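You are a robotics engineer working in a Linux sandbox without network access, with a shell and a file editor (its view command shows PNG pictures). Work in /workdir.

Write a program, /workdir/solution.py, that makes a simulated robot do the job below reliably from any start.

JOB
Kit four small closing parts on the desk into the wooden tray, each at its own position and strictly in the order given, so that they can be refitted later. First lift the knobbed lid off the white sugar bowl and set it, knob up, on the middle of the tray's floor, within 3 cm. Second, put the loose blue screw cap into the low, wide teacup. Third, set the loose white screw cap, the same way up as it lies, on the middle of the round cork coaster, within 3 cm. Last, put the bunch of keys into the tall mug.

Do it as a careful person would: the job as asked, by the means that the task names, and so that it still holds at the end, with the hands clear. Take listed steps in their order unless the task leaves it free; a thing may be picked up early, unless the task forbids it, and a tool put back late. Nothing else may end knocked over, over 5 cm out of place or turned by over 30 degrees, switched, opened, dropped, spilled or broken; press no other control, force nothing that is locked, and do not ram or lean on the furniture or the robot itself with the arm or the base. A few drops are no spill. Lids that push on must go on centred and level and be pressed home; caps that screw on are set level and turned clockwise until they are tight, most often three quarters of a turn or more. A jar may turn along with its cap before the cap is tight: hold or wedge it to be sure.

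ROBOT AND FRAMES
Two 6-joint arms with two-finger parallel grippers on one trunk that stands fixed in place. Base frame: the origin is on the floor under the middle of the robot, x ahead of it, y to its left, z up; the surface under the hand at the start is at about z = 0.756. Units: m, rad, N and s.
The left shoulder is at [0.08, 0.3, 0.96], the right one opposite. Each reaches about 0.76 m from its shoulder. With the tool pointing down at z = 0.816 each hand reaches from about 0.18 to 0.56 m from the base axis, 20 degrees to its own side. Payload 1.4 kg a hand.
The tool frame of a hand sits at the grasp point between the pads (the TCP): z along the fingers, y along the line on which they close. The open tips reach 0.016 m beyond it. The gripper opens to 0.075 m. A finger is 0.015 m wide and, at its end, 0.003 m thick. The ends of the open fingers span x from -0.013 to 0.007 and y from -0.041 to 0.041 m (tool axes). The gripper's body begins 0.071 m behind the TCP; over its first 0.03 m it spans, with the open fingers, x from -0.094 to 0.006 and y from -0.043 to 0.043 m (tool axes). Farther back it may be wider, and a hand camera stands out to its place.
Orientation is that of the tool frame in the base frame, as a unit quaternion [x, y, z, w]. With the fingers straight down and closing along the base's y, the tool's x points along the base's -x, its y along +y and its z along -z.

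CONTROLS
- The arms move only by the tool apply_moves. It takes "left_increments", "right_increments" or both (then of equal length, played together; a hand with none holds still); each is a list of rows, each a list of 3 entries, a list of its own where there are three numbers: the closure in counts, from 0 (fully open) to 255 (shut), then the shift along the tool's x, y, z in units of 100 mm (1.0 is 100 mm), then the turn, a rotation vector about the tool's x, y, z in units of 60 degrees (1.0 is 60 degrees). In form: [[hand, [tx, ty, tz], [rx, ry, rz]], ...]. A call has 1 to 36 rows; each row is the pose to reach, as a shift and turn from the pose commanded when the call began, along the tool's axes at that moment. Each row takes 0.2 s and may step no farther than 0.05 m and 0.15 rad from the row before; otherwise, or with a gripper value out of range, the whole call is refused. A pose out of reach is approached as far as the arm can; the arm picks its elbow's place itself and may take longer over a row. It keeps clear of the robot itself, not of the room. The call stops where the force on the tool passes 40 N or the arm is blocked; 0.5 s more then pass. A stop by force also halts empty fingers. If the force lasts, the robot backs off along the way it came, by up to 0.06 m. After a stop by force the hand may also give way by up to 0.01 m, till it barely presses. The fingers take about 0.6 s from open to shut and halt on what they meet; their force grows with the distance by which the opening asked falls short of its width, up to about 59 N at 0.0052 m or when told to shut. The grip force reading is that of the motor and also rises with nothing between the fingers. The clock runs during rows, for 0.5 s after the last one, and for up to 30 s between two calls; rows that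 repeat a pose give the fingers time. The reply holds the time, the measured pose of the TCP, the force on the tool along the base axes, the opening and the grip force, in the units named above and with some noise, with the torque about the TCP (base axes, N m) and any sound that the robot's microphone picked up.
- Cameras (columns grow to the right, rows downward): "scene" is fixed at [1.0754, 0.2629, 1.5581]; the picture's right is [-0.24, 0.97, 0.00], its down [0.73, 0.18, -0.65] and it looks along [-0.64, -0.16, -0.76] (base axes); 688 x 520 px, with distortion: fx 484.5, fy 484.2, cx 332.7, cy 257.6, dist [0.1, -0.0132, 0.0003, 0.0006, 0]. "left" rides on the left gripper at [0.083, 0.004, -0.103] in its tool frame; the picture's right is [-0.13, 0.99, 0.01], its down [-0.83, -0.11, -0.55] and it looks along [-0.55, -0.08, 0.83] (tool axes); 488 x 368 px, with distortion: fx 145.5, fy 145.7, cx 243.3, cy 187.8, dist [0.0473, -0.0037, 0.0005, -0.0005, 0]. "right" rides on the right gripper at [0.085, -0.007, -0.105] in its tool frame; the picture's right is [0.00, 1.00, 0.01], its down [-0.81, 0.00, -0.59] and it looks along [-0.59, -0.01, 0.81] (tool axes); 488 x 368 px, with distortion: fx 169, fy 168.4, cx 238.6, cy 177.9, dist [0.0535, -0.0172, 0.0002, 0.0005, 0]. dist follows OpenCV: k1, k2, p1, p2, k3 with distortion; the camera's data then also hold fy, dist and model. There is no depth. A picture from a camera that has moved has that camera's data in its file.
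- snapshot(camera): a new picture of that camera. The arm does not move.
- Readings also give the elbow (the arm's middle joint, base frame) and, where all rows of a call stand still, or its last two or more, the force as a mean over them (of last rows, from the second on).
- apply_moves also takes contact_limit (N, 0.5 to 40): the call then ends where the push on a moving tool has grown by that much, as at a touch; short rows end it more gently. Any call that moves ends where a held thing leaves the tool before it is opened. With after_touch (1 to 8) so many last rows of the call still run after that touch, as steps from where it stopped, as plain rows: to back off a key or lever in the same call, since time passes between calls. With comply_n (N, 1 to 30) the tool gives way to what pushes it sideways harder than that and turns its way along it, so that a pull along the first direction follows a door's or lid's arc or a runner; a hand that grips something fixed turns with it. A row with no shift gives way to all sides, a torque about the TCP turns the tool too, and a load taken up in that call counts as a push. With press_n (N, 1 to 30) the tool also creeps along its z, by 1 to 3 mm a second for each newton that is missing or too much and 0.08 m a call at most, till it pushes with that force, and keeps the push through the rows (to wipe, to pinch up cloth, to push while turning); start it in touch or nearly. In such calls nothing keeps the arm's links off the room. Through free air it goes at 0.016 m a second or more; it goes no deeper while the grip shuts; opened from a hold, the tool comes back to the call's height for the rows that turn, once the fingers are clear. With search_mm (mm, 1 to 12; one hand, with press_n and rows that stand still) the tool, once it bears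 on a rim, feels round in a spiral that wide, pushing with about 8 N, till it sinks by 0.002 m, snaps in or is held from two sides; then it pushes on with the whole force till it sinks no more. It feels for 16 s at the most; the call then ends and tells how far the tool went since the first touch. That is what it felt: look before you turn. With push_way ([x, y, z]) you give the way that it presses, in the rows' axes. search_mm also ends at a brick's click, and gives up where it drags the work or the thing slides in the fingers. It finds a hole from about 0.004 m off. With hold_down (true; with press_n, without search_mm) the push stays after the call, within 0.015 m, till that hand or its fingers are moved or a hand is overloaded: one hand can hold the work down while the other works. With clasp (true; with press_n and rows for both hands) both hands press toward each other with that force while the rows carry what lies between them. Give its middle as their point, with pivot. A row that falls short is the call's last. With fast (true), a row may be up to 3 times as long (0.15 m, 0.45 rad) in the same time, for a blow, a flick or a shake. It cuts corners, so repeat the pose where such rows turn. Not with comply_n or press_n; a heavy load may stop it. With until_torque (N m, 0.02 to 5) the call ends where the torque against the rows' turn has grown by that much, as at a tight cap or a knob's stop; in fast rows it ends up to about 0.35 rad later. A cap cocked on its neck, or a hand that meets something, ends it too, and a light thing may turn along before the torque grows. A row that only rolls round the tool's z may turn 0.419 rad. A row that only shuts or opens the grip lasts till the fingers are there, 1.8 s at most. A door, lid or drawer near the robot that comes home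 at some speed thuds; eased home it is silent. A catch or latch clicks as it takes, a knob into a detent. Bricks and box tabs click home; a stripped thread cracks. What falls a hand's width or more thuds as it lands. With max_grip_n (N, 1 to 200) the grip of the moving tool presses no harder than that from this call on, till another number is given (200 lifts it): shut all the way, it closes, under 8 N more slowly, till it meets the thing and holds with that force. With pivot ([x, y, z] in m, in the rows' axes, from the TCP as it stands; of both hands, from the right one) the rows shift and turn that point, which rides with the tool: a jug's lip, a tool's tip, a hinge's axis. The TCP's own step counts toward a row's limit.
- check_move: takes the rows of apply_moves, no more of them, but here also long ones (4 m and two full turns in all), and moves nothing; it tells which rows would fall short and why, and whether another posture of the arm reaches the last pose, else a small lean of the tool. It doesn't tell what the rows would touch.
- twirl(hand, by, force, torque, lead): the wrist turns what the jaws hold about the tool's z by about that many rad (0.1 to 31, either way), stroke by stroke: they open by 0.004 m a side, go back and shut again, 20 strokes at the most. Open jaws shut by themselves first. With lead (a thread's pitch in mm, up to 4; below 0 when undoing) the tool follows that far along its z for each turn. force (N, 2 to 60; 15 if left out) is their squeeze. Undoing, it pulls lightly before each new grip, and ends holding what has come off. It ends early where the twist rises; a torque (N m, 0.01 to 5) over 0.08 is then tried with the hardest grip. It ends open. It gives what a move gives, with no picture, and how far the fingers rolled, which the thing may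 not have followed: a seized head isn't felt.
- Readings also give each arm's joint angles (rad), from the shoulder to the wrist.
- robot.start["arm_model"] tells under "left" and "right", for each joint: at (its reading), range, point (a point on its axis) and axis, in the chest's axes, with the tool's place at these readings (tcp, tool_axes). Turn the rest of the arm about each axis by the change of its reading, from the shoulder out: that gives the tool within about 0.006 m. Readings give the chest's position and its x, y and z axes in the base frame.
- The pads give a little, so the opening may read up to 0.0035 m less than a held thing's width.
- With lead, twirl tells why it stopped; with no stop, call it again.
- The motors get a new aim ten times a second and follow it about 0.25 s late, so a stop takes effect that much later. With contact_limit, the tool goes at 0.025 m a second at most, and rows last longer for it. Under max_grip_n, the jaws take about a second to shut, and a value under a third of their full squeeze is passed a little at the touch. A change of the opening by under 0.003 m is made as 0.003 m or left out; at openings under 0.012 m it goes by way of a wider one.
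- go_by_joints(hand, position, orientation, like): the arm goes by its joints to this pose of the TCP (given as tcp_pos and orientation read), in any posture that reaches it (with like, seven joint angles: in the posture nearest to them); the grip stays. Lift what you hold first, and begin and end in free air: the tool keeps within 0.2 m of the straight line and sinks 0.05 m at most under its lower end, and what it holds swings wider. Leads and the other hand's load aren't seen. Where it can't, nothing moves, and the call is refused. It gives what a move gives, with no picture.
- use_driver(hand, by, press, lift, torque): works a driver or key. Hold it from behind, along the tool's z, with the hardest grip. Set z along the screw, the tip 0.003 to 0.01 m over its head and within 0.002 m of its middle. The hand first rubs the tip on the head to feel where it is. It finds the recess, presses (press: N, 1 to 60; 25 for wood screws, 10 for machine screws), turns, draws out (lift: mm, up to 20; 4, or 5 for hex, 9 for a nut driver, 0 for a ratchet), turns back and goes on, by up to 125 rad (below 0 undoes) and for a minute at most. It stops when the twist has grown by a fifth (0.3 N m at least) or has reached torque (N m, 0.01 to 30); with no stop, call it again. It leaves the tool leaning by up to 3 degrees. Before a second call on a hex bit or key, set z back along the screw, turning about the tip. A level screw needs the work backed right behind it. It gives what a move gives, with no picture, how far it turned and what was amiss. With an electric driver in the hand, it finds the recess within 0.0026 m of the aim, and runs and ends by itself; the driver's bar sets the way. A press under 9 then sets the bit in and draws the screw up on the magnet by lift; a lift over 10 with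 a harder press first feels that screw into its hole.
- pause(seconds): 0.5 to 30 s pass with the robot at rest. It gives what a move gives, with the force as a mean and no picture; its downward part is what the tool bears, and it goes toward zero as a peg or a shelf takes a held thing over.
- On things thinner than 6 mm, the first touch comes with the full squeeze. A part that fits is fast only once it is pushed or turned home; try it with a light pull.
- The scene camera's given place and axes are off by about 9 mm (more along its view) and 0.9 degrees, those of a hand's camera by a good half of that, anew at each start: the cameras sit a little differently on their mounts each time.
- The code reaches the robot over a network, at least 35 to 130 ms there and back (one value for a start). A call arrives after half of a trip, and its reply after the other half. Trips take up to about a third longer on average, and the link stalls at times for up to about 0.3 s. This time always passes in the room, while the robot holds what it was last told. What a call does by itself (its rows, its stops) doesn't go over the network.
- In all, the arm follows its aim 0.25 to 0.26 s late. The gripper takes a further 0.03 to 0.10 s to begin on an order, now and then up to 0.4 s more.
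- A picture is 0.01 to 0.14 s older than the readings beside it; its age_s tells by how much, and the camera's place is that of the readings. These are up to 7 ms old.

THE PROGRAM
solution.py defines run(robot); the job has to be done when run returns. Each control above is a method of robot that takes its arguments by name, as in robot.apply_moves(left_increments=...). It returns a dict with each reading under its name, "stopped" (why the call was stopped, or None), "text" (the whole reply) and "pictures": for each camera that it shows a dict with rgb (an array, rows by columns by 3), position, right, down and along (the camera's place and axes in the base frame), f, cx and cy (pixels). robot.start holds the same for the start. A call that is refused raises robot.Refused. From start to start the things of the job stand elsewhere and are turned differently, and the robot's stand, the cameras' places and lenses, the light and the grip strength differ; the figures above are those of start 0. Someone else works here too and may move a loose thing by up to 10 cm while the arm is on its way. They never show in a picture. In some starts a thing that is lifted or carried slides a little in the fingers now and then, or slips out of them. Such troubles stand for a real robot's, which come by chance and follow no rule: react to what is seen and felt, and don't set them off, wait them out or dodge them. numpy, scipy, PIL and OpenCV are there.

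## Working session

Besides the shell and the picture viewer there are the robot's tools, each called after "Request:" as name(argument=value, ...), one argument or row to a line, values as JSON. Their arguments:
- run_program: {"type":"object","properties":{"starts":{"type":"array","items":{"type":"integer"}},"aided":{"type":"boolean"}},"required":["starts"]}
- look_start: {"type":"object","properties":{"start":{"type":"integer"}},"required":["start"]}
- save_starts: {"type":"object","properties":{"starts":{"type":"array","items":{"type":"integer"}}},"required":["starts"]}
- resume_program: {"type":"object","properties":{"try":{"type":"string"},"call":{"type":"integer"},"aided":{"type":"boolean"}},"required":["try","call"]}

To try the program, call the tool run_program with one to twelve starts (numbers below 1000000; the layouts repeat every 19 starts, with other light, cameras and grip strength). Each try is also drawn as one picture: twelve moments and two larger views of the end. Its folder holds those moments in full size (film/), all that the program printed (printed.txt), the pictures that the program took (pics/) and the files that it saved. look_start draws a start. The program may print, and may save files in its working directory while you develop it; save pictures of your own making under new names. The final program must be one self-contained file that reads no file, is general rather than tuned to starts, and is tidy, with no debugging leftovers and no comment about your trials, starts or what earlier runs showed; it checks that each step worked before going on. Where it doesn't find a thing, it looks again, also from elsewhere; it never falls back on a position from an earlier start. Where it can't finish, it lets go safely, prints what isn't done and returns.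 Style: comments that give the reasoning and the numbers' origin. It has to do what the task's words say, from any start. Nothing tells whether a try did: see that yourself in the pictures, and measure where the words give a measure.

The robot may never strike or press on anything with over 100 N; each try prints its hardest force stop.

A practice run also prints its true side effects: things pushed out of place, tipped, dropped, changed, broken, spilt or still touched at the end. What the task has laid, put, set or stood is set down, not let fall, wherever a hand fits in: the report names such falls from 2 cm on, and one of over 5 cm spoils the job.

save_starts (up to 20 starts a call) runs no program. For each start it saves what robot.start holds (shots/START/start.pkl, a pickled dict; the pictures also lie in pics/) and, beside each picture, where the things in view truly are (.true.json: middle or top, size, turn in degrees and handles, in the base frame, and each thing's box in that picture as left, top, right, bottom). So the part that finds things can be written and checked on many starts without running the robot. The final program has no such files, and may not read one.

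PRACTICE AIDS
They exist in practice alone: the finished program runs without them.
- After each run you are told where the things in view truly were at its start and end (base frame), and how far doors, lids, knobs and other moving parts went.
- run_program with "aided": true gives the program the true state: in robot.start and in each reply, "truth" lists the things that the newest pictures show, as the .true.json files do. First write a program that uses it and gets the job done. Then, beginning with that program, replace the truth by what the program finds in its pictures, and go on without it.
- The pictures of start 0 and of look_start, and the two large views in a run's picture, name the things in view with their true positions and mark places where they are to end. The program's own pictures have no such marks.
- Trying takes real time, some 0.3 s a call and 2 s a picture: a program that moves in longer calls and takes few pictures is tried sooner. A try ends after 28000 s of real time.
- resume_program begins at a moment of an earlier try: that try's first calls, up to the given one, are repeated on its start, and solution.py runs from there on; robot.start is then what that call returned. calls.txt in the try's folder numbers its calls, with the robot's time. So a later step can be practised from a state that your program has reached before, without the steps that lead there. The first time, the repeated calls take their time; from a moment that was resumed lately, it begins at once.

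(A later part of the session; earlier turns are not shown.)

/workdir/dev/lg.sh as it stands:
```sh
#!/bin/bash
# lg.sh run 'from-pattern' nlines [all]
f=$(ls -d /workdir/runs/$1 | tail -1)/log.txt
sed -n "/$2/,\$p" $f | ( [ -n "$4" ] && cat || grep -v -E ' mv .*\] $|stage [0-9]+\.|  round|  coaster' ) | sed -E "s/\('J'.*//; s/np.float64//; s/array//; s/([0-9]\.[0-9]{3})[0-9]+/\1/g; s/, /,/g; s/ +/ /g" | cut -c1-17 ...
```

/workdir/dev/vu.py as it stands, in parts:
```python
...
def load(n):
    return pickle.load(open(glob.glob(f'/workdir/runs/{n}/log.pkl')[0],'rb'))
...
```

Request:
run_program(
  starts=[39,40,42,43,44,46,47,48,49,50,51,52],
  aided=true,
)

```text
start 39: the program ran to its end; ended at 237 s after 178 calls; force stops 0; side effects: none; picture: runs/013_start39/film.png
truly, at the start (base frame, m): sugar bowl lid middle [0.405, -0.042, 0.844], turned 37.0 degrees; wooden tray middle [0.645, 0.017, 0.799], turned -50.0 degrees; bottle cap middle [0.569, -0.243, 0.775], turned -139.0 degrees; teacup middle [0.71, -0.111, 0.808], turned -140.0 degrees; bottle cap middle [0.328, 0.055, 0.775], turned -136.0 degrees; coaster middle [0.502, 0.081, 0.78], turned -140.0 degrees; bunch of keys middle [0.491, -0.17, 0.771], turned 89.0 degrees; mug middle [0.602, 0.151, 0.824], turned -140.0 degrees; blue cleaning cloth middle [0.375, 0.397, 0.779], its own corners [[0.39, 0.494, 0.771], [0.38, 0.49, 0.776], [0.361, 0.496, 0.778], [0.391, 0.491, 0.785]], 29% lying open; teaspoon middle [0.52, 0.284, 0.775], turned -138.0 degrees; desk left drawer middle [0.251, 0.338, 0.665], slid to 0.0 (shut 0.0, open 0.35); sugar bowl middle [0.405, -0.042, 0.8], turned -158.0 degrees; kettle middle [0.584, 0.53, 0.882], turned 130.0 degrees; sponge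 middle [0.225, 0.525, 0.784]; kettle base middle [0.604, 0.506, 0.779], turned 130.0 degrees; kettle base cord middle [0.739, 0.564, 0.793]
truly, at the end (base frame, m): sugar bowl lid middle [0.646, 0.01, 0.795], turned 73.0 degrees; wooden tray middle [0.645, 0.017, 0.799], turned -50.0 degrees; bottle cap middle [0.719, -0.102, 0.791], turned -127.0 degrees; teacup middle [0.71, -0.11, 0.808], turned -139.0 degrees; bottle cap middle [0.505, 0.08, 0.79], turned -142.0 degrees; coaster middle [0.502, 0.081, 0.78], turned -140.0 degrees; bunch of keys middle [0.61, 0.162, 0.807], turned 37.0 degrees; mug middle [0.602, 0.151, 0.824], turned -140.0 degrees; blue cleaning cloth middle [0.375, 0.397, 0.779], its own corners [[0.39, 0.494, 0.771], [0.38, 0.49, 0.776], [0.361, 0.496, 0.778], [0.391, 0.491, 0.785]], 29% lying open; sponge middle [0.225, 0.525, 0.784]; teaspoon middle [0.52, 0.284, 0.775], turned -138.0 degrees; desk left drawer middle [0.251, 0.338, 0.665], slid to 0.0 (shut 0.0, open 0.35); sugar bowl middle [0.403, -0.041, 0.8], turned -159.0 degrees; kettle lid middle [0.601, 0.508, 0.982], turned to -0.0 degrees (shut 0.0, open 82.0); kettle middle [0.584, 0.53, 0.882], turned 130.0 degrees
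truly, parts that move: desk left drawer slides from 0 (shut) to 350 (open) mm: 0 at the start, 0 to 0 on the way, 0 at the end; kettle lid turns from 0 (shut) to 82 (open) degrees: -0 at the start, -0 to -0 on the way, -0 at the end; table lamp switch slides from 0 (shut) to 2 (open) mm: -0 at the start, -0 to -0 on the way, -0 at the end
Setback: the right arm was stopped: stopped in row 7 (right hand): the held thing left the tool; the commanded pose is now the measured one.
All four parts are kitted.

start 40: the program ran to its end; ended at 213 s after 159 calls; force stops 0; side effects: none; picture: runs/013_start40/film.png
truly, at the start (base frame, m): sugar bowl lid middle [0.49, 0.083, 0.834], turned 1.0 degrees; wooden tray middle [0.706, -0.019, 0.789], turned -91.0 degrees; bottle cap middle [0.49, -0.156, 0.765], turned 174.0 degrees; teacup middle [0.672, -0.159, 0.798], turned 179.0 degrees; bottle cap middle [0.495, 0.211, 0.765], turned 178.0 degrees; coaster middle [0.638, 0.122, 0.77], turned 179.0 degrees; bunch of keys middle [0.491, -0.031, 0.762], turned 8.0 degrees; mug middle [0.76, 0.11, 0.815], turned 179.0 degrees; sugar bowl middle [0.49, 0.083, 0.791], turned 173.0 degrees; crumpled tissue middle [0.726, -0.297, 0.771]; teaspoon middle [0.756, 0.26, 0.765], turned 168.0 degrees; desk left drawer middle [0.615, 0.481, 0.656], slid to 0.0 (shut 0.0, open 0.35); blue cleaning cloth middle [0.747, 0.445, 0.77], its own corners [[0.821, 0.509, 0.761], [0.812, 0.512, 0.767], [0.802, 0.529, 0.768], [0.821, 0.506, 0.776]], 29% lying open; sponge middle [0.715, 0.596, 0.774]
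truly, at the end (base frame, m): sugar bowl lid middle [0.687, -0.027, 0.785], turned -41.0 degrees; wooden tray middle [0.706, -0.019, 0.789], turned -91.0 degrees; bottle cap middle [0.688, -0.159, 0.781], turned 167.0 degrees; teacup middle [0.672, -0.159, 0.798], turned 178.0 degrees; bottle cap middle [0.639, 0.122, 0.78], turned 171.0 degrees; coaster middle [0.638, 0.122, 0.77], turned 179.0 degrees; bunch of keys middle [0.783, 0.11, 0.807], turned -23.0 degrees; mug middle [0.76, 0.11, 0.815], turned 179.0 degrees; sugar bowl middle [0.487, 0.082, 0.791], turned 175.0 degrees
truly, parts that move: desk left drawer slides from 0 (shut) to 350 (open) mm: 0 at the start, 0 to 0 on the way, 0 at the end; kettle lid turns from 0 (shut) to 82 (open) degrees: -0 at the start, -0 to -0 on the way, -0 at the end
All four parts are kitted.

start 42: the program ran to its end; ended at 222 s after 163 calls; force stops 0; side effects: none; picture: runs/013_start42/film.png
truly, at the start (base frame, m): sugar bowl lid middle [0.498, 0.238, 0.826], turned -140.0 degrees; wooden tray middle [0.596, 0.01, 0.781], turned -136.0 degrees; bottle cap middle [0.329, 0.076, 0.757], turned 131.0 degrees; teacup middle [0.474, -0.064, 0.79], turned 134.0 degrees; bottle cap middle [0.603, 0.314, 0.757], turned 129.0 degrees; coaster middle [0.648, 0.158, 0.762], turned 134.0 degrees; bunch of keys middle [0.419, 0.184, 0.754], turned -134.0 degrees; mug middle [0.726, 0.063, 0.807], turned 134.0 degrees; used glass middle [0.475, -0.321, 0.8], turned 76.0 degrees; crumpled tissue middle [0.413, -0.2, 0.763]; crumpled tissue middle [0.381, -0.397, 0.762]; sugar bowl middle [0.498, 0.238, 0.783], turned 135.0 degrees; leftover water bottle middle [0.518, -0.436, 0.857],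 turned -128.0 degrees; bottle cap middle [0.518, -0.436, 0.96], turned -128.0 degrees; crumpled tissue middle [0.202, -0.418, 0.762]; empty drink can middle [0.64, -0.461, 0.812], turned -119.0 degrees
truly, at the end (base frame, m): sugar bowl lid middle [0.597, 0.009, 0.777], turned -163.0 degrees; wooden tray middle [0.596, 0.01, 0.781], turned -136.0 degrees; bottle cap middle [0.487, -0.071, 0.773], turned 105.0 degrees; teacup middle [0.474, -0.064, 0.79], turned 134.0 degrees; bottle cap middle [0.654, 0.158, 0.772], turned 138.0 degrees; coaster middle [0.648, 0.158, 0.762], turned 134.0 degrees; bunch of keys middle [0.743, 0.052, 0.799], turned -21.0 degrees; mug middle [0.726, 0.063, 0.807], turned 134.0 degrees; bottle cap middle [0.518, -0.436, 0.96], turned -128.0 degrees; crumpled tissue middle [0.202, -0.418, 0.762]; crumpled tissue middle [0.381, -0.397, 0.762]; crumpled tissue middle [0.413, -0.2, 0.763]; used glass middle [0.475, -0.321, 0.8], turned 76.0 degrees; leftover water bottle middle [0.518, -0.436, 0.857], turned -128.0 degrees; sugar bowl middle [0.497, 0.238, 0.783], turned 135.0 degrees; crumpled tissue middle [0.222, -0.606, 0.762]
All four parts are kitted.

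start 43: the program ran to its end; ended at 213 s after 161 calls; force stops 0; side effects: none; picture: runs/013_start43/film.png
truly, at the start (base frame, m): sugar bowl lid middle [0.479, 0.273, 0.833], turned 176.0 degrees; wooden tray middle [0.594, 0.061, 0.788], turned -129.0 degrees; bottle cap middle [0.325, 0.095, 0.764], turned 146.0 degrees; teacup middle [0.48, -0.027, 0.797], turned 141.0 degrees; bottle cap middle [0.554, 0.382, 0.764], turned 145.0 degrees; coaster middle [0.628, 0.214, 0.769], turned 141.0 degrees; bunch of keys middle [0.367, 0.165, 0.76], turned 13.0 degrees; mug middle [0.716, 0.129, 0.813], turned 141.0 degrees; sugar bowl middle [0.479, 0.273, 0.789], turned 130.0 degrees; crumpled tissue middle [0.427, -0.369, 0.768]; used glass middle [0.533, -0.276, 0.807], turned 148.0 degrees; crumpled tissue middle [0.437, -0.169, 0.77]; leftover water bottle middle [0.575, -0.394, 0.863], turned -124.0 degrees; crumpled tissue middle [0.252, -0.411, 0.768]; bottle cap middle [0.575, -0.394, 0.966], turned -124.0 degrees; empty water bottle middle [0.642, -0.507, 0.863], turned 101.0 degrees
truly, at the end (base frame, m): sugar bowl lid middle [0.595, 0.061, 0.784], turned 158.0 degrees; wooden tray middle [0.594, 0.061, 0.788], turned -129.0 degrees; bottle cap middle [0.49, -0.039, 0.78], turned 86.0 degrees; teacup middle [0.483, -0.029, 0.797], turned 134.0 degrees; bottle cap middle [0.629, 0.212, 0.779], turned 146.0 degrees; coaster middle [0.628, 0.214, 0.769], turned 141.0 degrees; bunch of keys middle [0.725, 0.121, 0.798], turned -22.0 degrees; mug middle [0.716, 0.129, 0.813], turned 141.0 degrees; crumpled tissue middle [0.252, -0.411, 0.768]; crumpled tissue middle [0.427, -0.369, 0.768]; sugar bowl middle [0.478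, 0.274, 0.789], turned 131.0 degrees; crumpled tissue middle [0.437, -0.169, 0.77]; used glass middle [0.533, -0.276, 0.807], turned 148.0 degrees; leftover water bottle middle [0.575, -0.394, 0.863], turned -124.0 degrees; crumpled tissue middle [0.294, -0.595, 0.768]
truly, parts that move: desk left drawer slides from 0 (shut) to 350 (open) mm: 0 at the start, 0 to 0 on the way, 0 at the end; kettle lid turns from 0 (shut) to 82 (open) degrees: -0 at the start, -0 to -0 on the way, -0 at the end
All four parts are kitted.

start 44: the program ran to its end; ended at 191 s after 141 calls; force stops 0; side effects: none; picture: runs/013_start44/film.png
truly, at the start (base frame, m): sugar bowl lid middle [0.368, -0.048, 0.84], turned 104.0 degrees; wooden tray middle [0.607, 0.042, 0.795], turned -49.0 degrees; bottle cap middle [0.539, -0.205, 0.771], turned -144.0 degrees; teacup middle [0.676, -0.085, 0.804], turned -139.0 degrees; bottle cap middle [0.31, 0.065, 0.771], turned -134.0 degrees; coaster middle [0.462, 0.101, 0.776], turned -139.0 degrees; bunch of keys middle [0.48, -0.158, 0.767], turned 171.0 degrees; mug middle [0.561, 0.174, 0.821], turned -139.0 degrees; teaspoon middle [0.424, 0.326, 0.771], turned -134.0 degrees; blue cleaning cloth middle [0.327, 0.414, 0.775], its own corners [[0.339, 0.511, 0.767], [0.33, 0.507, 0.773], [0.311, 0.513, 0.774], [0.341, 0.508, 0.782]], 29% lying open; sugar bowl middle [0.368, -0.048, 0.797], turned -139.0 degrees; kettle middle [0.532, 0.552, 0.878], turned 131.0 degrees; kettle lid middle [0.55, 0.531, 0.979], turned to -0.0 degrees (shut 0.0, open 82.0); kettle base middle [0.553, 0.529, 0.776], turned 131.0 degrees; desk left drawer middle [0.205, 0.352, 0.662], slid to 0.0 (shut 0.0, open 0.35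); sponge middle [0.17, 0.505, 0.78]
truly, at the end (base frame, m): sugar bowl lid middle [0.609, 0.042, 0.791], turned 149.0 degrees; wooden tray middle [0.607, 0.042, 0.795], turned -49.0 degrees; bottle cap middle [0.539, -0.205, 0.771], turned -144.0 degrees; teacup middle [0.676, -0.085, 0.804], turned -139.0 degrees; bottle cap middle [0.31, 0.065, 0.771], turned -134.0 degrees; coaster middle [0.462, 0.101, 0.776], turned -139.0 degrees; bunch of keys middle [0.48, -0.158, 0.767], turned 171.0 degrees; mug middle [0.561, 0.174, 0.821], turned -139.0 degrees; blue cleaning cloth middle [0.327, 0.414, 0.775], its own corners [[0.339, 0.511, 0.767], [0.33, 0.507, 0.773], [0.311, 0.513, 0.774], [0.341, 0.508, 0.782]], 29% lying open; teaspoon middle [0.424, 0.326, 0.771], turned -134.0 degrees; sponge middle [0.17, 0.505, 0.78]; sugar bowl middle [0.367, -0.047, 0.797], turned -139.0 degrees; kettle lid middle [0.55, 0.531, 0.979], turned to -0.0 degrees (shut 0.0, open 82.0); desk left drawer middle [0.205, 0.352, 0.662], slid to 0.0 (shut 0.0, open 0.35); spray bottle trigger middle [0.157, 0.657, 0.989], turned to -0.0 degrees (shut 0.0, open 20.0); kettle middle [0.532, 0.552, 0.878], turned 131.0 degrees
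truly, parts that move: kettle lid turns from 0 (shut) to 82 (open) degrees: -0 at the start, -0 to -0 on the way, -0 at the end; desk left drawer slides from 0 (shut) to 350 (open) mm: 0 at the start, 0 to 0 on the way, 0 at the end; spray bottle trigger turns from 0 (shut) to 20 (open) degrees: -0 at the start, -0 to -0 on the way, -0 at the end
Setback: the fingers missed the lid.
Setback: the fingers missed the lid.
Setback: the fingers missed the lid.
Setback: the fingers missed the lid.
Setback: the fingers missed the lid.
Not done: the lid on the middle of the tray; the blue cap into the teacup; the white cap on the coaster; the keys into the mug.

start 46: the program ran to its end; ended at 207 s after 162 calls; force stops 0; side effects: none; picture: runs/013_start46/film.png
truly, at the start (base frame, m): sugar bowl lid middle [0.526, 0.143, 0.829], turned 36.0 degrees; wooden tray middle [0.594, -0.097, 0.784], turned -142.0 degrees; bottle cap middle [0.335, -0.012, 0.76], turned 123.0 degrees; teacup middle [0.464, -0.158, 0.793], turned 128.0 degrees; bottle cap middle [0.623, 0.219, 0.76], turned 132.0 degrees; coaster middle [0.661, 0.045, 0.765], turned 128.0 degrees; bunch of keys middle [0.447, 0.082, 0.757], turned -176.0 degrees; mug middle [0.729, -0.057, 0.81], turned 128.0 degrees; crumpled tissue middle [0.39, -0.287, 0.766]; used glass middle [0.442, -0.401, 0.803], turned 87.0 degrees; sugar bowl middle [0.526, 0.143, 0.786], turned 114.0 degrees; crumpled tissue middle [0.337, -0.479, 0.764]; leftover water bottle middle [0.467, -0.532, 0.86], turned -131.0 degrees; bottle cap middle [0.467, -0.532, 0.963], turned -131.0 degrees; empty water bottle middle [0.387, -0.613, 0.86], turned -146.0 degrees; crumpled tissue middle [0.157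, -0.482, 0.765]
truly, at the end (base frame, m): sugar bowl lid middle [0.593, -0.096, 0.78], turned 67.0 degrees; wooden tray middle [0.594, -0.097, 0.784], turned -142.0 degrees; bottle cap middle [0.473, -0.168, 0.776], turned 91.0 degrees; teacup middle [0.465, -0.158, 0.793], turned 127.0 degrees; bottle cap middle [0.657, 0.04, 0.775], turned 148.0 degrees; coaster middle [0.661, 0.045, 0.765], turned 128.0 degrees; bunch of keys middle [0.745, -0.064, 0.794], turned -50.0 degrees; mug middle [0.729, -0.057, 0.81], turned 128.0 degrees; crumpled tissue middle [0.39, -0.287, 0.766]; used glass middle [0.442, -0.401, 0.803], turned 87.0 degrees; bottle cap middle [0.467, -0.532, 0.963], turned -131.0 degrees; crumpled tissue middle [0.337, -0.479, 0.764]; crumpled tissue middle [0.157, -0.482, 0.765]; leftover water bottle middle [0.467, -0.532, 0.86], turned -131.0 degrees; sugar bowl middle [0.524, 0.142, 0.786], turned 114.0 degrees; empty water bottle middle [0.387, -0.613, 0.86], turned -146.0 degrees
truly, parts that move: desk left drawer slides from 0 (shut) to 350 (open) mm: 0 at the start, 0 to 0 on the way, 0 at the end
All four parts are kitted.

start 47: the program ran to its end; ended at 206 s after 161 calls; force stops 0; side effects: none; picture: runs/013_start47/film.png
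truly, at the start (base frame, m): sugar bowl lid middle [0.507, 0.164, 0.833], turned 178.0 degrees; wooden tray middle [0.57, -0.068, 0.788], turned -142.0 degrees; bottle cap middle [0.328, 0.014, 0.764], turned 127.0 degrees; teacup middle [0.44, -0.13, 0.797], turned 128.0 degrees; bottle cap middle [0.6, 0.253, 0.764], turned 126.0 degrees; coaster middle [0.636, 0.073, 0.769], turned 128.0 degrees; bunch of keys middle [0.423, 0.111, 0.761], turned 90.0 degrees; mug middle [0.704, -0.029, 0.814], turned 128.0 degrees; crumpled tissue middle [0.367, -0.259, 0.77]; used glass middle [0.425, -0.393, 0.807], turned 134.0 degrees; sugar bowl middle [0.507, 0.164, 0.79], turned 125.0 degrees; leftover water bottle middle [0.463, -0.493, 0.864], turned -137.0 degrees; crumpled tissue middle [0.314, -0.452, 0.768]; bottle cap middle [0.463, -0.493, 0.967], turned -137.0 degrees; empty drink can middle [0.557, -0.555, 0.819], turned -134.0 degrees; crumpled tissue middle [0.134, -0.455, 0.768]
truly, at the end (base frame, m): sugar bowl lid middle [0.575, -0.07, 0.784], turned 159.0 degrees; wooden tray middle [0.57, -0.068, 0.788], turned -142.0 degrees; bottle cap middle [0.448, -0.139, 0.78], turned 102.0 degrees; teacup middle [0.44, -0.13, 0.797], turned 129.0 degrees; bottle cap middle [0.633, 0.073, 0.779], turned 79.0 degrees; coaster middle [0.636, 0.073, 0.769], turned 128.0 degrees; bunch of keys middle [0.72, -0.045, 0.807], turned -39.0 degrees; mug middle [0.704, -0.029, 0.814], turned 128.0 degrees; crumpled tissue middle [0.367, -0.259, 0.77]; bottle cap middle [0.463, -0.493, 0.967], turned -137.0 degrees; used glass middle [0.425, -0.393, 0.807], turned 134.0 degrees; crumpled tissue middle [0.314, -0.452, 0.768]; leftover water bottle middle [0.463,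 -0.493, 0.864], turned -137.0 degrees; crumpled tissue middle [0.134, -0.455, 0.768]; sugar bowl middle [0.506, 0.165, 0.79], turned 126.0 degrees; empty drink can middle [0.557, -0.555, 0.819], turned -134.0 degrees
All four parts are kitted.

start 48: the program ran to its end; ended at 242 s after 177 calls; force stops 0; side effects: none; picture: runs/013_start48/film.png
truly, at the start (base frame, m): sugar bowl lid middle [0.388, 0.005, 0.828], turned 71.0 degrees; wooden tray middle [0.607, 0.109, 0.783], turned -43.0 degrees; bottle cap middle [0.572, -0.147, 0.759], turned -133.0 degrees; teacup middle [0.688, -0.009, 0.792], turned -133.0 degrees; bottle cap middle [0.285, 0.092, 0.759], turned -134.0 degrees; coaster middle [0.456, 0.152, 0.764], turned -133.0 degrees; bunch of keys middle [0.455, -0.083, 0.755], turned -7.0 degrees; mug middle [0.546, 0.235, 0.809], turned -133.0 degrees; teaspoon middle [0.35, 0.327, 0.759], turned -156.0 degrees; blue cleaning cloth middle [0.288, 0.449, 0.763], its own corners [[0.29, 0.546, 0.755], [0.281, 0.542, 0.761], [0.262, 0.546, 0.762], [0.292, 0.544, 0.77]], 29% lying open; sugar bowl middle [0.388, 0.005, 0.785], turned -152.0 degrees; kettle lid middle [0.498, 0.589, 0.967], turned to -0.0 degrees (shut 0.0, open 82.0); kettle middle [0.478, 0.608, 0.866], turned 137.0 degrees; kettle base middle [0.501, 0.587, 0.764], turned 137.0 degrees; sponge middle [0.197, 0.538, 0.768]; kettle base cord middle [0.627, 0.663, 0.778]
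truly, at the end (base frame, m): sugar bowl lid middle [0.607, 0.109, 0.779], turned 116.0 degrees; wooden tray middle [0.607, 0.109, 0.783], turned -43.0 degrees; bottle cap middle [0.7, 0.003, 0.775], turned -107.0 degrees; teacup middle [0.688, -0.01, 0.792], turned -133.0 degrees; bottle cap middle [0.452, 0.154, 0.774], turned -128.0 degrees; coaster middle [0.456, 0.152, 0.764], turned -133.0 degrees; bunch of keys middle [0.56, 0.251, 0.8], turned 61.0 degrees; mug middle [0.546, 0.235, 0.809], turned -133.0 degrees; teaspoon middle [0.35, 0.327, 0.759], turned -156.0 degrees; blue cleaning cloth middle [0.288, 0.449, 0.763], its own corners [[0.29, 0.546, 0.755], [0.281, 0.542, 0.761], [0.262, 0.546, 0.762], [0.292, 0.544, 0.77]], 29% lying open; sponge middle [0.197, 0.538, 0.768]; kettle lid middle [0.498, 0.589, 0.967], turned to -0.0 degrees (shut 0.0, open 82.0); sugar bowl middle [0.387, 0.006, 0.785], turned -153.0 degrees; desk left drawer middle [0.173, 0.374, 0.65], slid to 0.0 (shut 0.0, open 0.35); kettle middle [0.478, 0.608, 0.866], turned 137.0 degrees; spray bottle trigger middle [0.104, 0.691, 0.977], turned to -0.0 degrees (shut 0.0, open 20.0)
truly, parts that move: kettle lid turns from 0 (shut) to 82 (open) degrees: -0 at the start, -0 to -0 on the way, -0 at the end; spray bottle trigger turns from 0 (shut) to 20 (open) degrees: -0 at the start, -0 to -0 on the way, -0 at the end; desk left drawer slides from 0 (shut) to 350 (open) mm: 0 at the start, 0 to 0 on the way, 0 at the end
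Setback: the right arm was stopped: stopped in row 7 (right hand): the held thing left the tool; the commanded pose is now the measured one.
All four parts are kitted.

start 49: the program ran to its end; ended at 234 s after 176 calls; force stops 0; side effects: none; picture: runs/013_start49/film.png
truly, at the start (base frame, m): sugar bowl lid middle [0.362, -0.054, 0.841], turned 4.0 degrees; wooden tray middle [0.599, 0.034, 0.796], turned -48.0 degrees; bottle cap middle [0.524, -0.22, 0.772], turned -141.0 degrees; teacup middle [0.669, -0.092, 0.805], turned -138.0 degrees; bottle cap middle [0.291, 0.044, 0.772], turned -133.0 degrees; coaster middle [0.454, 0.092, 0.777], turned -138.0 degrees; bunch of keys middle [0.454, -0.163, 0.768], turned -136.0 degrees; mug middle [0.552, 0.166, 0.821], turned -138.0 degrees; teaspoon middle [0.404, 0.331, 0.772], turned -131.0 degrees; blue cleaning cloth middle [0.316, 0.404, 0.776], its own corners [[0.328, 0.501, 0.768], [0.319, 0.497, 0.774], [0.3, 0.503, 0.775], [0.33, 0.498, 0.783]], 29% lying open; sugar bowl middle [0.362, -0.054, 0.797], turned -156.0 degrees; kettle middle [0.521, 0.544, 0.879], turned 132.0 degrees; kettle lid middle [0.539, 0.523, 0.98], turned to -0.0 degrees (shut 0.0, open 82.0); kettle base middle [0.542, 0.52, 0.776], turned 132.0 degrees; sponge middle [0.224, 0.52, 0.781]; desk left drawer middle [0.195, 0.341, 0.663], slid to 0.0 (shut 0.0, open 0.35)
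truly, at the end (base frame, m): sugar bowl lid middle [0.599, 0.034, 0.792], turned 48.0 degrees; wooden tray middle [0.599, 0.034, 0.796], turned -48.0 degrees; bottle cap middle [0.682, -0.081, 0.788], turned -133.0 degrees; teacup middle [0.669, -0.092, 0.805], turned -137.0 degrees; bottle cap middle [0.455, 0.091, 0.787], turned -128.0 degrees; coaster middle [0.454, 0.092, 0.777], turned -138.0 degrees; bunch of keys middle [0.561, 0.183, 0.812], turned -46.0 degrees; mug middle [0.552, 0.166, 0.821], turned -138.0 degrees; blue cleaning cloth middle [0.316, 0.404, 0.776], its own corners [[0.328, 0.501, 0.768], [0.319, 0.497, 0.774], [0.3, 0.503, 0.775], [0.33, 0.498, 0.783]], 29% lying open; teaspoon middle [0.404, 0.331, 0.772], turned -131.0 degrees; sponge middle [0.224, 0.52, 0.781]; kettle lid middle [0.539, 0.523, 0.98], turned to -0.0 degrees (shut 0.0, open 82.0); sugar bowl middle [0.362, -0.053, 0.797], turned -156.0 degrees; desk left drawer middle [0.195, 0.341, 0.663], slid to 0.0 (shut 0.0, open 0.35); kettle middle [0.521, 0.544, 0.879], turned 132.0 degrees; spray bottle middle [0.081, 0.615, 0.9], turned -106.0 degrees
truly, parts that move: kettle lid turns from 0 (shut) to 82 (open) degrees: -0 at the start, -0 to -0 on the way, -0 at the end; desk left drawer slides from 0 (shut) to 350 (open) mm: 0 at the start, 0 to 0 on the way, 0 at the end; spray bottle trigger turns from 0 (shut) to 20 (open) degrees: -0 at the start, -0 to -0 on the way, -0 at the end; table lamp switch slides from 0 (shut) to 2 (open) mm: -0 at the start, -0 to -0 on the way, -0 at the end
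Setback: the right arm was stopped: stopped in row 7 (right hand): the held thing left the tool; the commanded pose is now the measured one.
All four parts are kitted.

start 50: the program ran to its end; ended at 220 s after 159 calls; force stops 0; side effects: none; picture: runs/013_start50/film.png
truly, at the start (base frame, m): sugar bowl lid middle [0.517, 0.297, 0.845], turned -49.0 degrees; wooden tray middle [0.627, 0.062, 0.8], turned -130.0 degrees; bottle cap middle [0.37, 0.09, 0.776], turned 143.0 degrees; teacup middle [0.513, -0.025, 0.809], turned 140.0 degrees; bottle cap middle [0.609, 0.373, 0.776], turned 136.0 degrees; coaster middle [0.662, 0.215, 0.781], turned 140.0 degrees; bunch of keys middle [0.398, 0.165, 0.772], turned 3.0 degrees; mug middle [0.75, 0.129, 0.825], turned 140.0 degrees; crumpled tissue middle [0.458, -0.366, 0.78]; used glass middle [0.542, -0.275, 0.819], turned -168.0 degrees; crumpled tissue middle [0.468, -0.167, 0.782]; crumpled tissue middle [0.282, -0.407, 0.78]; leftover water bottle middle [0.606, -0.373, 0.875], turned -116.0 degrees; bottle cap middle [0.606, -0.373, 0.978], turned -116.0 degrees; crumpled tissue middle [0.323, -0.592, 0.78]; empty drink can middle [0.72, -0.402, 0.825], turned -165.0 degrees
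truly, at the end (base frame, m): sugar bowl lid middle [0.629, 0.062, 0.796], turned -70.0 degrees; wooden tray middle [0.627, 0.062, 0.8], turned -130.0 degrees; bottle cap middle [0.523, -0.034, 0.792], turned 115.0 degrees; teacup middle [0.513, -0.025, 0.809], turned 140.0 degrees; bottle cap middle [0.665, 0.214, 0.791], turned 165.0 degrees; coaster middle [0.662, 0.215, 0.781], turned 140.0 degrees; bunch of keys middle [0.77, 0.12, 0.819], turned -16.0 degrees; mug middle [0.75, 0.129, 0.825], turned 140.0 degrees; crumpled tissue middle [0.282, -0.407, 0.78]; crumpled tissue middle [0.458, -0.366, 0.78]; sugar bowl middle [0.516, 0.297, 0.801], turned 159.0 degrees; crumpled tissue middle [0.468, -0.167, 0.782]; bottle cap middle [0.606, -0.373, 0.978], turned -116.0 degrees; used glass middle [0.542, -0.275, 0.819], turned -168.0 degrees; leftover water bottle middle [0.606, -0.373, 0.875], turned -116.0 degrees; crumpled tissue middle [0.323, -0.592, 0.78]
truly, parts that move: desk left drawer slides from 0 (shut) to 350 (open) mm: 0 at the start, 0 to 0 on the way, 0 at the end; kettle lid turns from 0 (shut) to 82 (open) degrees: -0 at the start, -0 to -0 on the way, -0 at the end
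All four parts are kitted.

start 51: the program ran to its end; ended at 272 s after 197 calls; force stops 0; side effects: none; picture: runs/013_start51/film.png
truly, at the start (base frame, m): sugar bowl lid middle [0.522, 0.194, 0.845], turned 159.0 degrees; wooden tray middle [0.609, -0.037, 0.8], turned -137.0 degrees; bottle cap middle [0.357, 0.013, 0.776], turned 138.0 degrees; teacup middle [0.484, -0.109, 0.809], turned 133.0 degrees; bottle cap middle [0.627, 0.275, 0.776], turned 138.0 degrees; coaster middle [0.663, 0.11, 0.781], turned 133.0 degrees; bunch of keys middle [0.443, 0.133, 0.773], turned 156.0 degrees; mug middle [0.739, 0.014, 0.826], turned 133.0 degrees; crumpled tissue middle [0.421, -0.243, 0.782]; used glass middle [0.48, -0.355, 0.819], turned -175.0 degrees; crumpled tissue middle [0.385, -0.439, 0.78]; sugar bowl middle [0.522, 0.194, 0.802], turned 132.0 degrees; leftover water bottle middle [0.523, -0.476, 0.876], turned -125.0 degrees; bottle cap middle [0.523, -0.476, 0.979], turned -125.0 degrees; empty water bottle middle [0.479, -0.596, 0.876], turned 150.0 degrees; empty drink can middle [0.651, -0.511, 0.824], turned 177.0 degrees
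truly, at the end (base frame, m): sugar bowl lid middle [0.602, -0.034, 0.796], turned 139.0 degrees; wooden tray middle [0.609, -0.037, 0.8], turned -137.0 degrees; bottle cap middle [0.497, -0.116, 0.792], turned 121.0 degrees; teacup middle [0.484, -0.109, 0.809], turned 133.0 degrees; bottle cap middle [0.657, 0.114, 0.791], turned 130.0 degrees; coaster middle [0.663, 0.11, 0.781], turned 133.0 degrees; bunch of keys middle [0.748, 0.005, 0.81], turned -33.0 degrees; mug middle [0.739, 0.014, 0.826], turned 133.0 degrees; crumpled tissue middle [0.421, -0.243, 0.782]; crumpled tissue middle [0.205, -0.457, 0.781]; used glass middle [0.48, -0.355, 0.819], turned -175.0 degrees; crumpled tissue middle [0.385, -0.439, 0.78]; bottle cap middle [0.523, -0.476, 0.979], turned -125.0 degrees; leftover water bottle middle [0.523, -0.476, 0.876], turned -125.0 degrees; sugar bowl middle [0.521, 0.196, 0.802], turned 134.0 degrees; empty water bottle middle [0.479, -0.596, 0.876], turned 150.0 degrees
truly, parts that move: desk left drawer slides from 0 (shut) to 350 (open) mm: 0 at the start, 0 to 0 on the way, 0 at the end
Setback: the white cap met something on the way down.
All four parts are kitted.

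start 52: the program ran to its end; ended at 235 s after 169 calls; force stops 0; side effects: none; picture: runs/013_start52/film.png
truly, at the start (base frame, m): sugar bowl lid middle [0.556, 0.151, 0.843], turned 123.0 degrees; wooden tray middle [0.616, -0.084, 0.798], turned -139.0 degrees; bottle cap middle [0.354, -0.006, 0.774], turned 135.0 degrees; teacup middle [0.489, -0.151, 0.807], turned 131.0 degrees; bottle cap middle [0.633, 0.222, 0.774], turned 125.0 degrees; coaster middle [0.676, 0.06, 0.779], turned 131.0 degrees; bunch of keys middle [0.434, 0.065, 0.77], turned 0.0 degrees; mug middle [0.748, -0.039, 0.823], turned 131.0 degrees; crumpled tissue middle [0.42, -0.283, 0.78]; used glass middle [0.473, -0.405, 0.817], turned 117.0 degrees; crumpled tissue middle [0.376, -0.477, 0.778]; sugar bowl middle [0.556, 0.151, 0.799], turned 125.0 degrees; leftover water bottle middle [0.513, -0.513, 0.873], turned -134.0 degrees; bottle cap middle [0.513, -0.513, 0.976], turned -134.0 degrees; empty water bottle middle [0.458, -0.633, 0.873], turned 30.0 degrees; empty drink can middle [0.647, -0.57, 0.829], turned -156.0 degrees
truly, at the end (base frame, m): sugar bowl lid middle [0.616, -0.083, 0.794], turned 150.0 degrees; wooden tray middle [0.616, -0.084, 0.798], turned -139.0 degrees; bottle cap middle [0.496, -0.161, 0.79], turned 67.0 degrees; teacup middle [0.489, -0.151, 0.807], turned 129.0 degrees; bottle cap middle [0.665, 0.065, 0.789], turned 161.0 degrees; coaster middle [0.677, 0.06, 0.779], turned 131.0 degrees; mug middle [0.748, -0.039, 0.823], turned 131.0 degrees; crumpled tissue middle [0.42, -0.283, 0.78]; used glass middle [0.473, -0.405, 0.817], turned 117.0 degrees; crumpled tissue middle [0.376, -0.477, 0.778];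 crumpled tissue middle [0.196, -0.488, 0.778]; bottle cap middle [0.513, -0.513, 0.976], turned -134.0 degrees; leftover water bottle middle [0.513, -0.513, 0.873], turned -134.0 degrees; sugar bowl middle [0.553, 0.15, 0.799], turned 124.0 degrees; empty water bottle middle [0.458, -0.633, 0.873], turned 30.0 degrees
truly, parts that move: desk left drawer slides from 0 (shut) to 350 (open) mm: 0 at the start, 0 to 0 on the way, 0 at the end; kettle lid turns from 0 (shut) to 82 (open) degrees: -0 at the start, -0 to -0 on the way, -0 at the end
All four parts are kitted.
```

```bash
cd /workdir/dev; ./lg.sh 013_start44 'DOWN lid' 22 | cut -c1-150; for r in 39 48 49; do echo == $r; grep -B9 'left the tool' ../runs/013_start$r/log.txt | grep -v stage | sed -E "s/\('J'.*//; s/, /,/g" | cut -c1-150; done
```

```text
 48 DOWN lid lean 39 head -48 at [365.9,-45.4,859.4] desk [763.9]
 53 RELEASE lid (0.4,'lean 40 head -3 at [604.6,38.6,811.2]',45.0)
 57 VIEW 7 scene miss seen bl bo mu te tr wh desk [763.8] {'tray': [610.2,38.4,-0.1]} 
 59 VIEW 8 left miss seen mu te tr desk [763.8] {'tray': [610.3,38.4,-0.0]} 
 60 RELEASE lid (0.15,'lean 40 head -3 at [604.7,38.7,811.1]',45.0)
 72 stage 0 [-1.3,1.2,-1.5]
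 72 DOWN lid lean 41 head -3 at [606.1,37.5,811.6] desk [763.8]
 74 DOWN lid lean 41 head -3 at [606.4,37.8,811.8] desk [763.8]
 81 keys 0.748 [([ 0.484,-0.162]),(2.932)]
 81 VIEW 9 scene miss seen bl bo co ke li mu te tr wh desk [763.8] 
 81 off lid 0.254
 85 GRIP lid ('left',1.06,-48,'lean 40 head -48 at [368.2,-48.1,860.9]',37.1) 
 90 VIEW 10 scene miss seen bl bo li mu te tr wh desk [763.7] {'lid': [372.9,-53.2,58.0]} 
 91 VIEW 11 left miss seen bl bo li te tr desk [763.8] {'lid': [370.6,-51.6,56.0]} 
 98 stage 0 [0.1,-0.1,0.6]
 98 DOWN lid lean 40 head -48 at [365.9,-46.5,858.4] desk [763.8]
 106 keys 0.747 [([ 0.484,-0.162]),(2.932)]
 106 VIEW 12 scene miss seen bl bo co ke li mu te tr wh desk [763.8] 
 106 off lid 0.256
 108 GRIP lid ('left',1.06,-48,'lean 40 head -48 at [366.0,-46.6,859.0]',37.1) 
 113 VIEW 13 scene miss seen bl bo li mu te tr wh desk [763.8] {'lid': [370.6,-51.7,55.9]} 
 114 VIEW 14 left miss seen bl bo li te tr desk [763.8] {'lid': [370.5,-51.7,55.8]} 
== 39
 222    mv r 1 t171.2 at [492.5,-145.8,797.3] lag [-0.4,17.1,0.2,-2.5,0.2,-7.6] gap 0.0205 F [0.4,0.5,1.6] 
 223    mv r 1 t172.0 at [492.5,-145.5,791.2] lag [-0.4,17.1,0.2,-2.5,-0.1,-7.5] gap 0.0205 F [-5.7,-3.2,2.2] 
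 223    mv r 1 t172.8 at [493.4,-145.6,786.1] lag [-0.4,17.1,0.2,-3.4,0.0,-7.4] gap 0.0205 F [-0.1,0.8,1.1] 
 223 DOWN keys lean 5 head 90 at [485.4,-148.6,781.2] desk [765.0]
 225    mv r 4 t174.9 at [492.2,-145.1,786.0] lag [-1.9,12.8,1.5,-2.2,-0.5,-7.3] gap 0.0073 F [-1.1,-0.6,1.9] 
 228    mv r 7 t177.4 at [489.3,-146.7,823.2] lag [0.0,0.0,0.0,0.0,0.0,0.0] gap 0.0 F [-0.1,-0.5,-0.9] {'stopped': 'stopped in row 7 (right hand): the
== 48
 220    mv r 1 t167.2 at [477.2,-86.2,779.8] lag [-12.0,9.3,0.4,-3.0,0.1,-7.4] gap 0.0187 F [-1.1,-0.7,1.7] 
 221    mv r 1 t167.9 at [477.4,-85.4,774.5] lag [-14.0,9.4,0.3,-3.2,-0.7,-8.1] gap 0.0187 F [0.2,-0.5,1.3] 
 221    mv r 1 t168.7 at [475.8,-86.5,768.1] lag [-12.3,7.2,-1.1,-2.2,-0.7,-7.7] gap 0.0186 F [-2.3,-0.8,2.3] 
 221 DOWN keys lean 10 head -6 at [478.0,-84.5,771.5] desk [755.9]
 223    mv r 4 t170.7 at [476.2,-86.4,768.2] lag [-12.3,7.2,-1.1,-2.6,-0.8,-7.8] gap 0.0074 F [2.9,1.3,3.5] 
 225    mv r 7 t173.3 at [473.1,-88.2,807.5] lag [0.0,0.0,0.0,0.0,0.0,0.0] gap 0.0 F [0.4,-1.0,0.3] {'stopped': 'stopped in row 7 (right hand): the he
== 49
 210    mv r 1 t168.3 at [459.5,-190.1,790.9] lag [-4.6,15.7,2.3,-2.5,-0.2,-6.2] gap 0.0192 F [-0.7,-0.1,1.2] 
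 211    mv r 1 t169.0 at [459.3,-189.8,783.6] lag [-3.7,11.3,-0.5,-2.3,-0.5,-4.9] gap 0.0192 F [1.8,0.4,1.7] 
 211    mv r 1 t169.8 at [459.2,-189.8,781.4] lag [-3.6,10.1,-0.5,-1.6,-0.8,-5.9] gap 0.0192 F [-2.1,-0.9,3.9] 
 212    mv r 1 t170.6 at [459.2,-189.7,781.3] lag [-3.5,8.9,-0.5,-1.0,-1.3,-6.8] gap 0.0192 F [-3.3,-0.3,3.3] 
 212 DOWN keys lean 0 head -101 at [454.4,-188.7,782.0] desk [766.0]
 213    mv r 4 t172.3 at [460.6,-190.2,781.4] lag [-4.4,13.3,2.3,-2.4,-0.8,-6.9] gap 0.0076 F [-0.8,0.1,2.0] 
 216    mv r 7 t175.0 at [456.5,-191.2,821.0] lag [0.0,0.0,0.0,0.0,0.0,0.0] gap 0.0 F [0.2,0.3,-0.1] {'stopped': 'stopped in row 7 (right hand): the h
```

```bash
cd /workdir/dev; for r in 39 48 49; do echo == $r; sed -n '/GRIP keys/,$p' ../runs/013_start$r/log.txt | grep -E 'GRIP|  keys|DOWN|mv r 4 ' | sed -E "s/np.float64//; s/array//; s/([0-9]\.[0-9]{4})[0-9]+/\1/g; s/, /,/g;s/ +/ /g" | cut -c1-120 | head -11; done; python3 - <<'E'
from hooks import *
import glob
for r in (39,48,49):
    o=[]
    for f in sorted(glob.glob(f'/workdir/runs/013_start{r}/views/*.pkl'))[-9:]:
        tr=pickle.load(open(f,'rb'))[3];o+=[(t['centre'],t['yaw'],t.get('tilt')) for t in tr or [] if 'keys' in t['name']]
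    print(r,[k for k,_ in itertools.groupby(o)])
E
```

```text
== 39
 204 GRIP keys ('right',1.41,0,'lean 5 head 92 at [484.7,-147.6,780.8]',19.0) 
 210 keys -0.0 [([ 0.3359,-0.3200]),(-0.2094)]
 214 keys 0.5566 [([0.1806 ,0.0642]),(5.1661)]
 217 keys 0.7762 [([ 0.4849,-0.1710]),(1.5707)]
 223 DOWN keys lean 5 head 90 at [485.4,-148.6,781.2] desk [765.0]
 225 mv r 4 t174.9 at [492.2,-145.1,786.0] lag [-1.9,12.8,1.5,-2.2,-0.5,-7.3] gap 0.0073 F [-1.1,-0.6,1.9] 
 237 keys 0.7865 [([ 0.4794,-0.1703]),(1.5358)]
 245 GRIP keys ('right',1.41,0,'lean 5 head 88 at [479.7,-147.9,780.6]',19.0) 
 254 keys -0.0 [([ 0.3294,-0.3203]),(-0.2094)]
 257 keys 0.0 [([ 0.0874,-0.5313]),(-0.2094)]
 261 keys 0.7939 [([ 0.4784,-0.1713]),(1.5358)]
== 48
 202 GRIP keys ('right',1.63,0,'lean 10 head -6 at [479.0,-85.5,772.2]',19.0) 
 209 keys -0.0 [([ 0.3067,-0.2336]),(-0.2094)]
 213 keys 0.0 [([ 0.0593,-0.4411]),(-0.2094)]
 215 keys 0.7145 [([ 0.4567,-0.0826]),(6.1784)]
 221 DOWN keys lean 10 head -6 at [478.0,-84.5,771.5] desk [755.9]
 223 mv r 4 t170.7 at [476.2,-86.4,768.2] lag [-12.3,7.2,-1.1,-2.6,-0.8,-7.8] gap 0.0074 F [2.9,1.3,3.5] 
 233 keys 0.8013 [([ 0.4594,-0.0869]),(-0.0349)]
 237 GRIP keys ('right',1.64,0,'lean 10 head -2 at [481.8,-87.2,771.9]',19.0) 
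 244 keys 0.0 [([ 0.3094,-0.2369]),(-0.2094)]
 246 keys 0.0 [([ 0.0594 ,-0.4409]),(-0.2094)]
 248 keys 0.7018 [([ 0.4594,-0.0859]),(-0.0698)]
== 49
 193 GRIP keys ('right',2.15,35,'lean 0 head -101 at [455.1,-190.1,780.9]',19.0) 
 198 keys 0.3759 [([ 0.4162,-0.1247]),(0.4537)]
 201 keys 0.3791 [([ 0.4169,-0.1234]),(0.4188)]
 204 keys 0.7705 [([ 0.4512,-0.1607]),(3.9095)]
 212 DOWN keys lean 0 head -101 at [454.4,-188.7,782.0] desk [766.0]
 213 mv r 4 t172.3 at [460.6,-190.2,781.4] lag [-4.4,13.3,2.3,-2.4,-0.8,-6.9] gap 0.0076 F [-0.8,0.1,2.0] 
 224 keys 0.8038 [([ 0.4437,-0.1803]),(3.9793)]
 226 GRIP keys ('right',1.68,35,'lean 0 head -97 at [449.5,-208.5,781.0]',19.0) 
 232 keys -0.0 [([ 0.2937,-0.3303]),(-0.2094)]
 234 keys 0.0 [([ 0.0457,-0.5143]),(-0.2094)]
 236 keys 0.7375 [([ 0.4427,-0.1803]),(3.9793)]
39 [([0.491, -0.17, 0.771], 89.0, 0), ([0.485, -0.17, 0.771], 88.0, 0), ([0.605, 0.157, 0.928], 38.0, 67), ([0.61, 0.162, 0.807], 37.0, 40)]
48 [([0.455, -0.083, 0.755], -7.0, 0), ([0.457, -0.087, 0.755], -3.0, 0), ([0.559, 0.239, 0.909], 94.0, 70), ([0.56, 0.251, 0.8], 61.0, 63)]
49 [([0.454, -0.163, 0.768], -136.0, 0), ([0.446, -0.182, 0.768], -132.0, 0), ([0.568, 0.179, 0.924], 31.0, 75), ([0.561, 0.183, 0.812], -46.0, 90)]
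```

```bash
cd /workdir; for r in 39 48 49; do grep -n -E "max_grip" runs/013_start$r/calls.txt | cut -c1-100 | tail -2; done; sed -n '130,134p' runs/013_start49/calls.txt | cut -c1-200; cat > solution.py <<'E'
def run(robot):
    def tk(r): return [(t['centre'],t['yaw'],t['tilt']) for t in r.get('truth',[]) if 'keys' in t['name']]
    z=[0,0,0]
    r=robot.apply_moves(right_increments=[[255,z,z]]*4,max_grip_n=59);print(r['right_finger_gap'],r['right_grip_force'])
    for k in range(7):
        r=robot.apply_moves(right_increments=[[255,[0,0,-0.1],z]]);print(r['right_tcp_pos'][2],r['right_finger_gap'],r['stopped'],tk(robot.snapshot(camera='right')))
E
```

```text
130 166.7 s apply_moves
131 167.5 s apply_moves
132 168.3 s apply_moves
133 169.0 s apply_moves
134 169.8 s apply_moves
```

```bash
cd /workdir; grep -E " 170.6 s" runs/013_start49/calls.txt; grep -E " 168.7 s" runs/013_start48/calls.txt;  grep -E " 172.8 s" runs/013_start39/calls.txt
```

```text
135 170.6 s apply_moves
131 168.7 s apply_moves
136 172.8 s apply_moves
```

Request:
resume_program(
  try="013_start49",
  call=135,
  aided=true,
)

```text
start 49: the program ran to its end; ended at 178 s after 15 calls; force stops 0; side effects: none; picture: runs/014_start49/film.png
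truly, at the start (base frame, m): sugar bowl lid middle [0.362, -0.054, 0.841], turned 4.0 degrees; wooden tray middle [0.599, 0.034, 0.796], turned -48.0 degrees; bottle cap middle [0.524, -0.22, 0.772], turned -141.0 degrees; teacup middle [0.669, -0.092, 0.805], turned -138.0 degrees; bottle cap middle [0.291, 0.044, 0.772], turned -133.0 degrees; coaster middle [0.454, 0.092, 0.777], turned -138.0 degrees; bunch of keys middle [0.454, -0.163, 0.768], turned -136.0 degrees; mug middle [0.552, 0.166, 0.821], turned -138.0 degrees; teaspoon middle [0.404, 0.331, 0.772], turned -131.0 degrees; blue cleaning cloth middle [0.316, 0.404, 0.776], its own corners [[0.328, 0.501, 0.768], [0.319, 0.497, 0.774], [0.3, 0.503, 0.775], [0.33, 0.498, 0.783]], 29% lying open; sugar bowl middle [0.362, -0.054, 0.797], turned -156.0 degrees; kettle middle [0.521, 0.544, 0.879], turned 132.0 degrees; kettle lid middle [0.539, 0.523, 0.98], turned to -0.0 degrees (shut 0.0, open 82.0); kettle base middle [0.542, 0.52, 0.776], turned 132.0 degrees; sponge middle [0.224, 0.52, 0.781]; desk left drawer middle [0.195, 0.341, 0.663], slid to 0.0 (shut 0.0, open 0.35)
truly, at the end (base frame, m): sugar bowl lid middle [0.599, 0.034, 0.792], turned 48.0 degrees; wooden tray middle [0.599, 0.034, 0.796], turned -48.0 degrees; bottle cap middle [0.682, -0.081, 0.788], turned -133.0 degrees; teacup middle [0.669, -0.092, 0.805], turned -137.0 degrees; bottle cap middle [0.455, 0.091, 0.787], turned -128.0 degrees; coaster middle [0.454, 0.092, 0.777], turned -138.0 degrees; bunch of keys middle [0.449, -0.18, 0.768], turned -129.0 degrees; mug middle [0.552, 0.166, 0.821], turned -138.0 degrees; sugar bowl middle [0.362, -0.053, 0.797], turned -156.0 degrees; blue cleaning cloth middle [0.316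, 0.404, 0.776], its own corners [[0.328, 0.501, 0.768], [0.319, 0.497, 0.774], [0.3, 0.503, 0.775], [0.33, 0.498, 0.783]], 29% lying open; teaspoon middle [0.404, 0.331, 0.772], turned -131.0 degrees; sponge middle [0.224, 0.52, 0.781]; kettle lid middle [0.539, 0.523, 0.98], turned to -0.0 degrees (shut 0.0, open 82.0); crumpled tissue middle [0.801, -0.158, 0.778]; kettle middle [0.521, 0.544, 0.879], turned 132.0 degrees; spray bottle middle [0.081, 0.615, 0.9], turned -106.0 degrees
truly, parts that move: kettle lid turns from 0 (shut) to 82 (open) degrees: -0 at the start, -0 to -0 on the way, -0 at the end; desk left drawer slides from 0 (shut) to 350 (open) mm: 0 at the start, 0 to 0 on the way, 0 at the end
0.0074 55.8
0.7819 0.0074 None [([0.453, -0.163, 0.768], -134.0, 0)]
0.784 0.0074 None [([0.444, -0.165, 0.77], -134.0, 2)]
0.7967 0.0074 None [([0.447, -0.164, 0.783], -134.0, 2)]
0.8052 0.0074 None [([0.447, -0.164, 0.791], -134.0, 2)]
0.8165 0.0091 None [([0.447, -0.176, 0.776], -132.0, 2)]
0.819 0.0 stopped in row 1 (right hand): the held thing left the tool; the commanded pose is now the measured one [([0.449, -0.18, 0.768], -129.0, 0)]
0.8217 0.0 None [([0.449, -0.18, 0.768], -129.0, 0)]
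```

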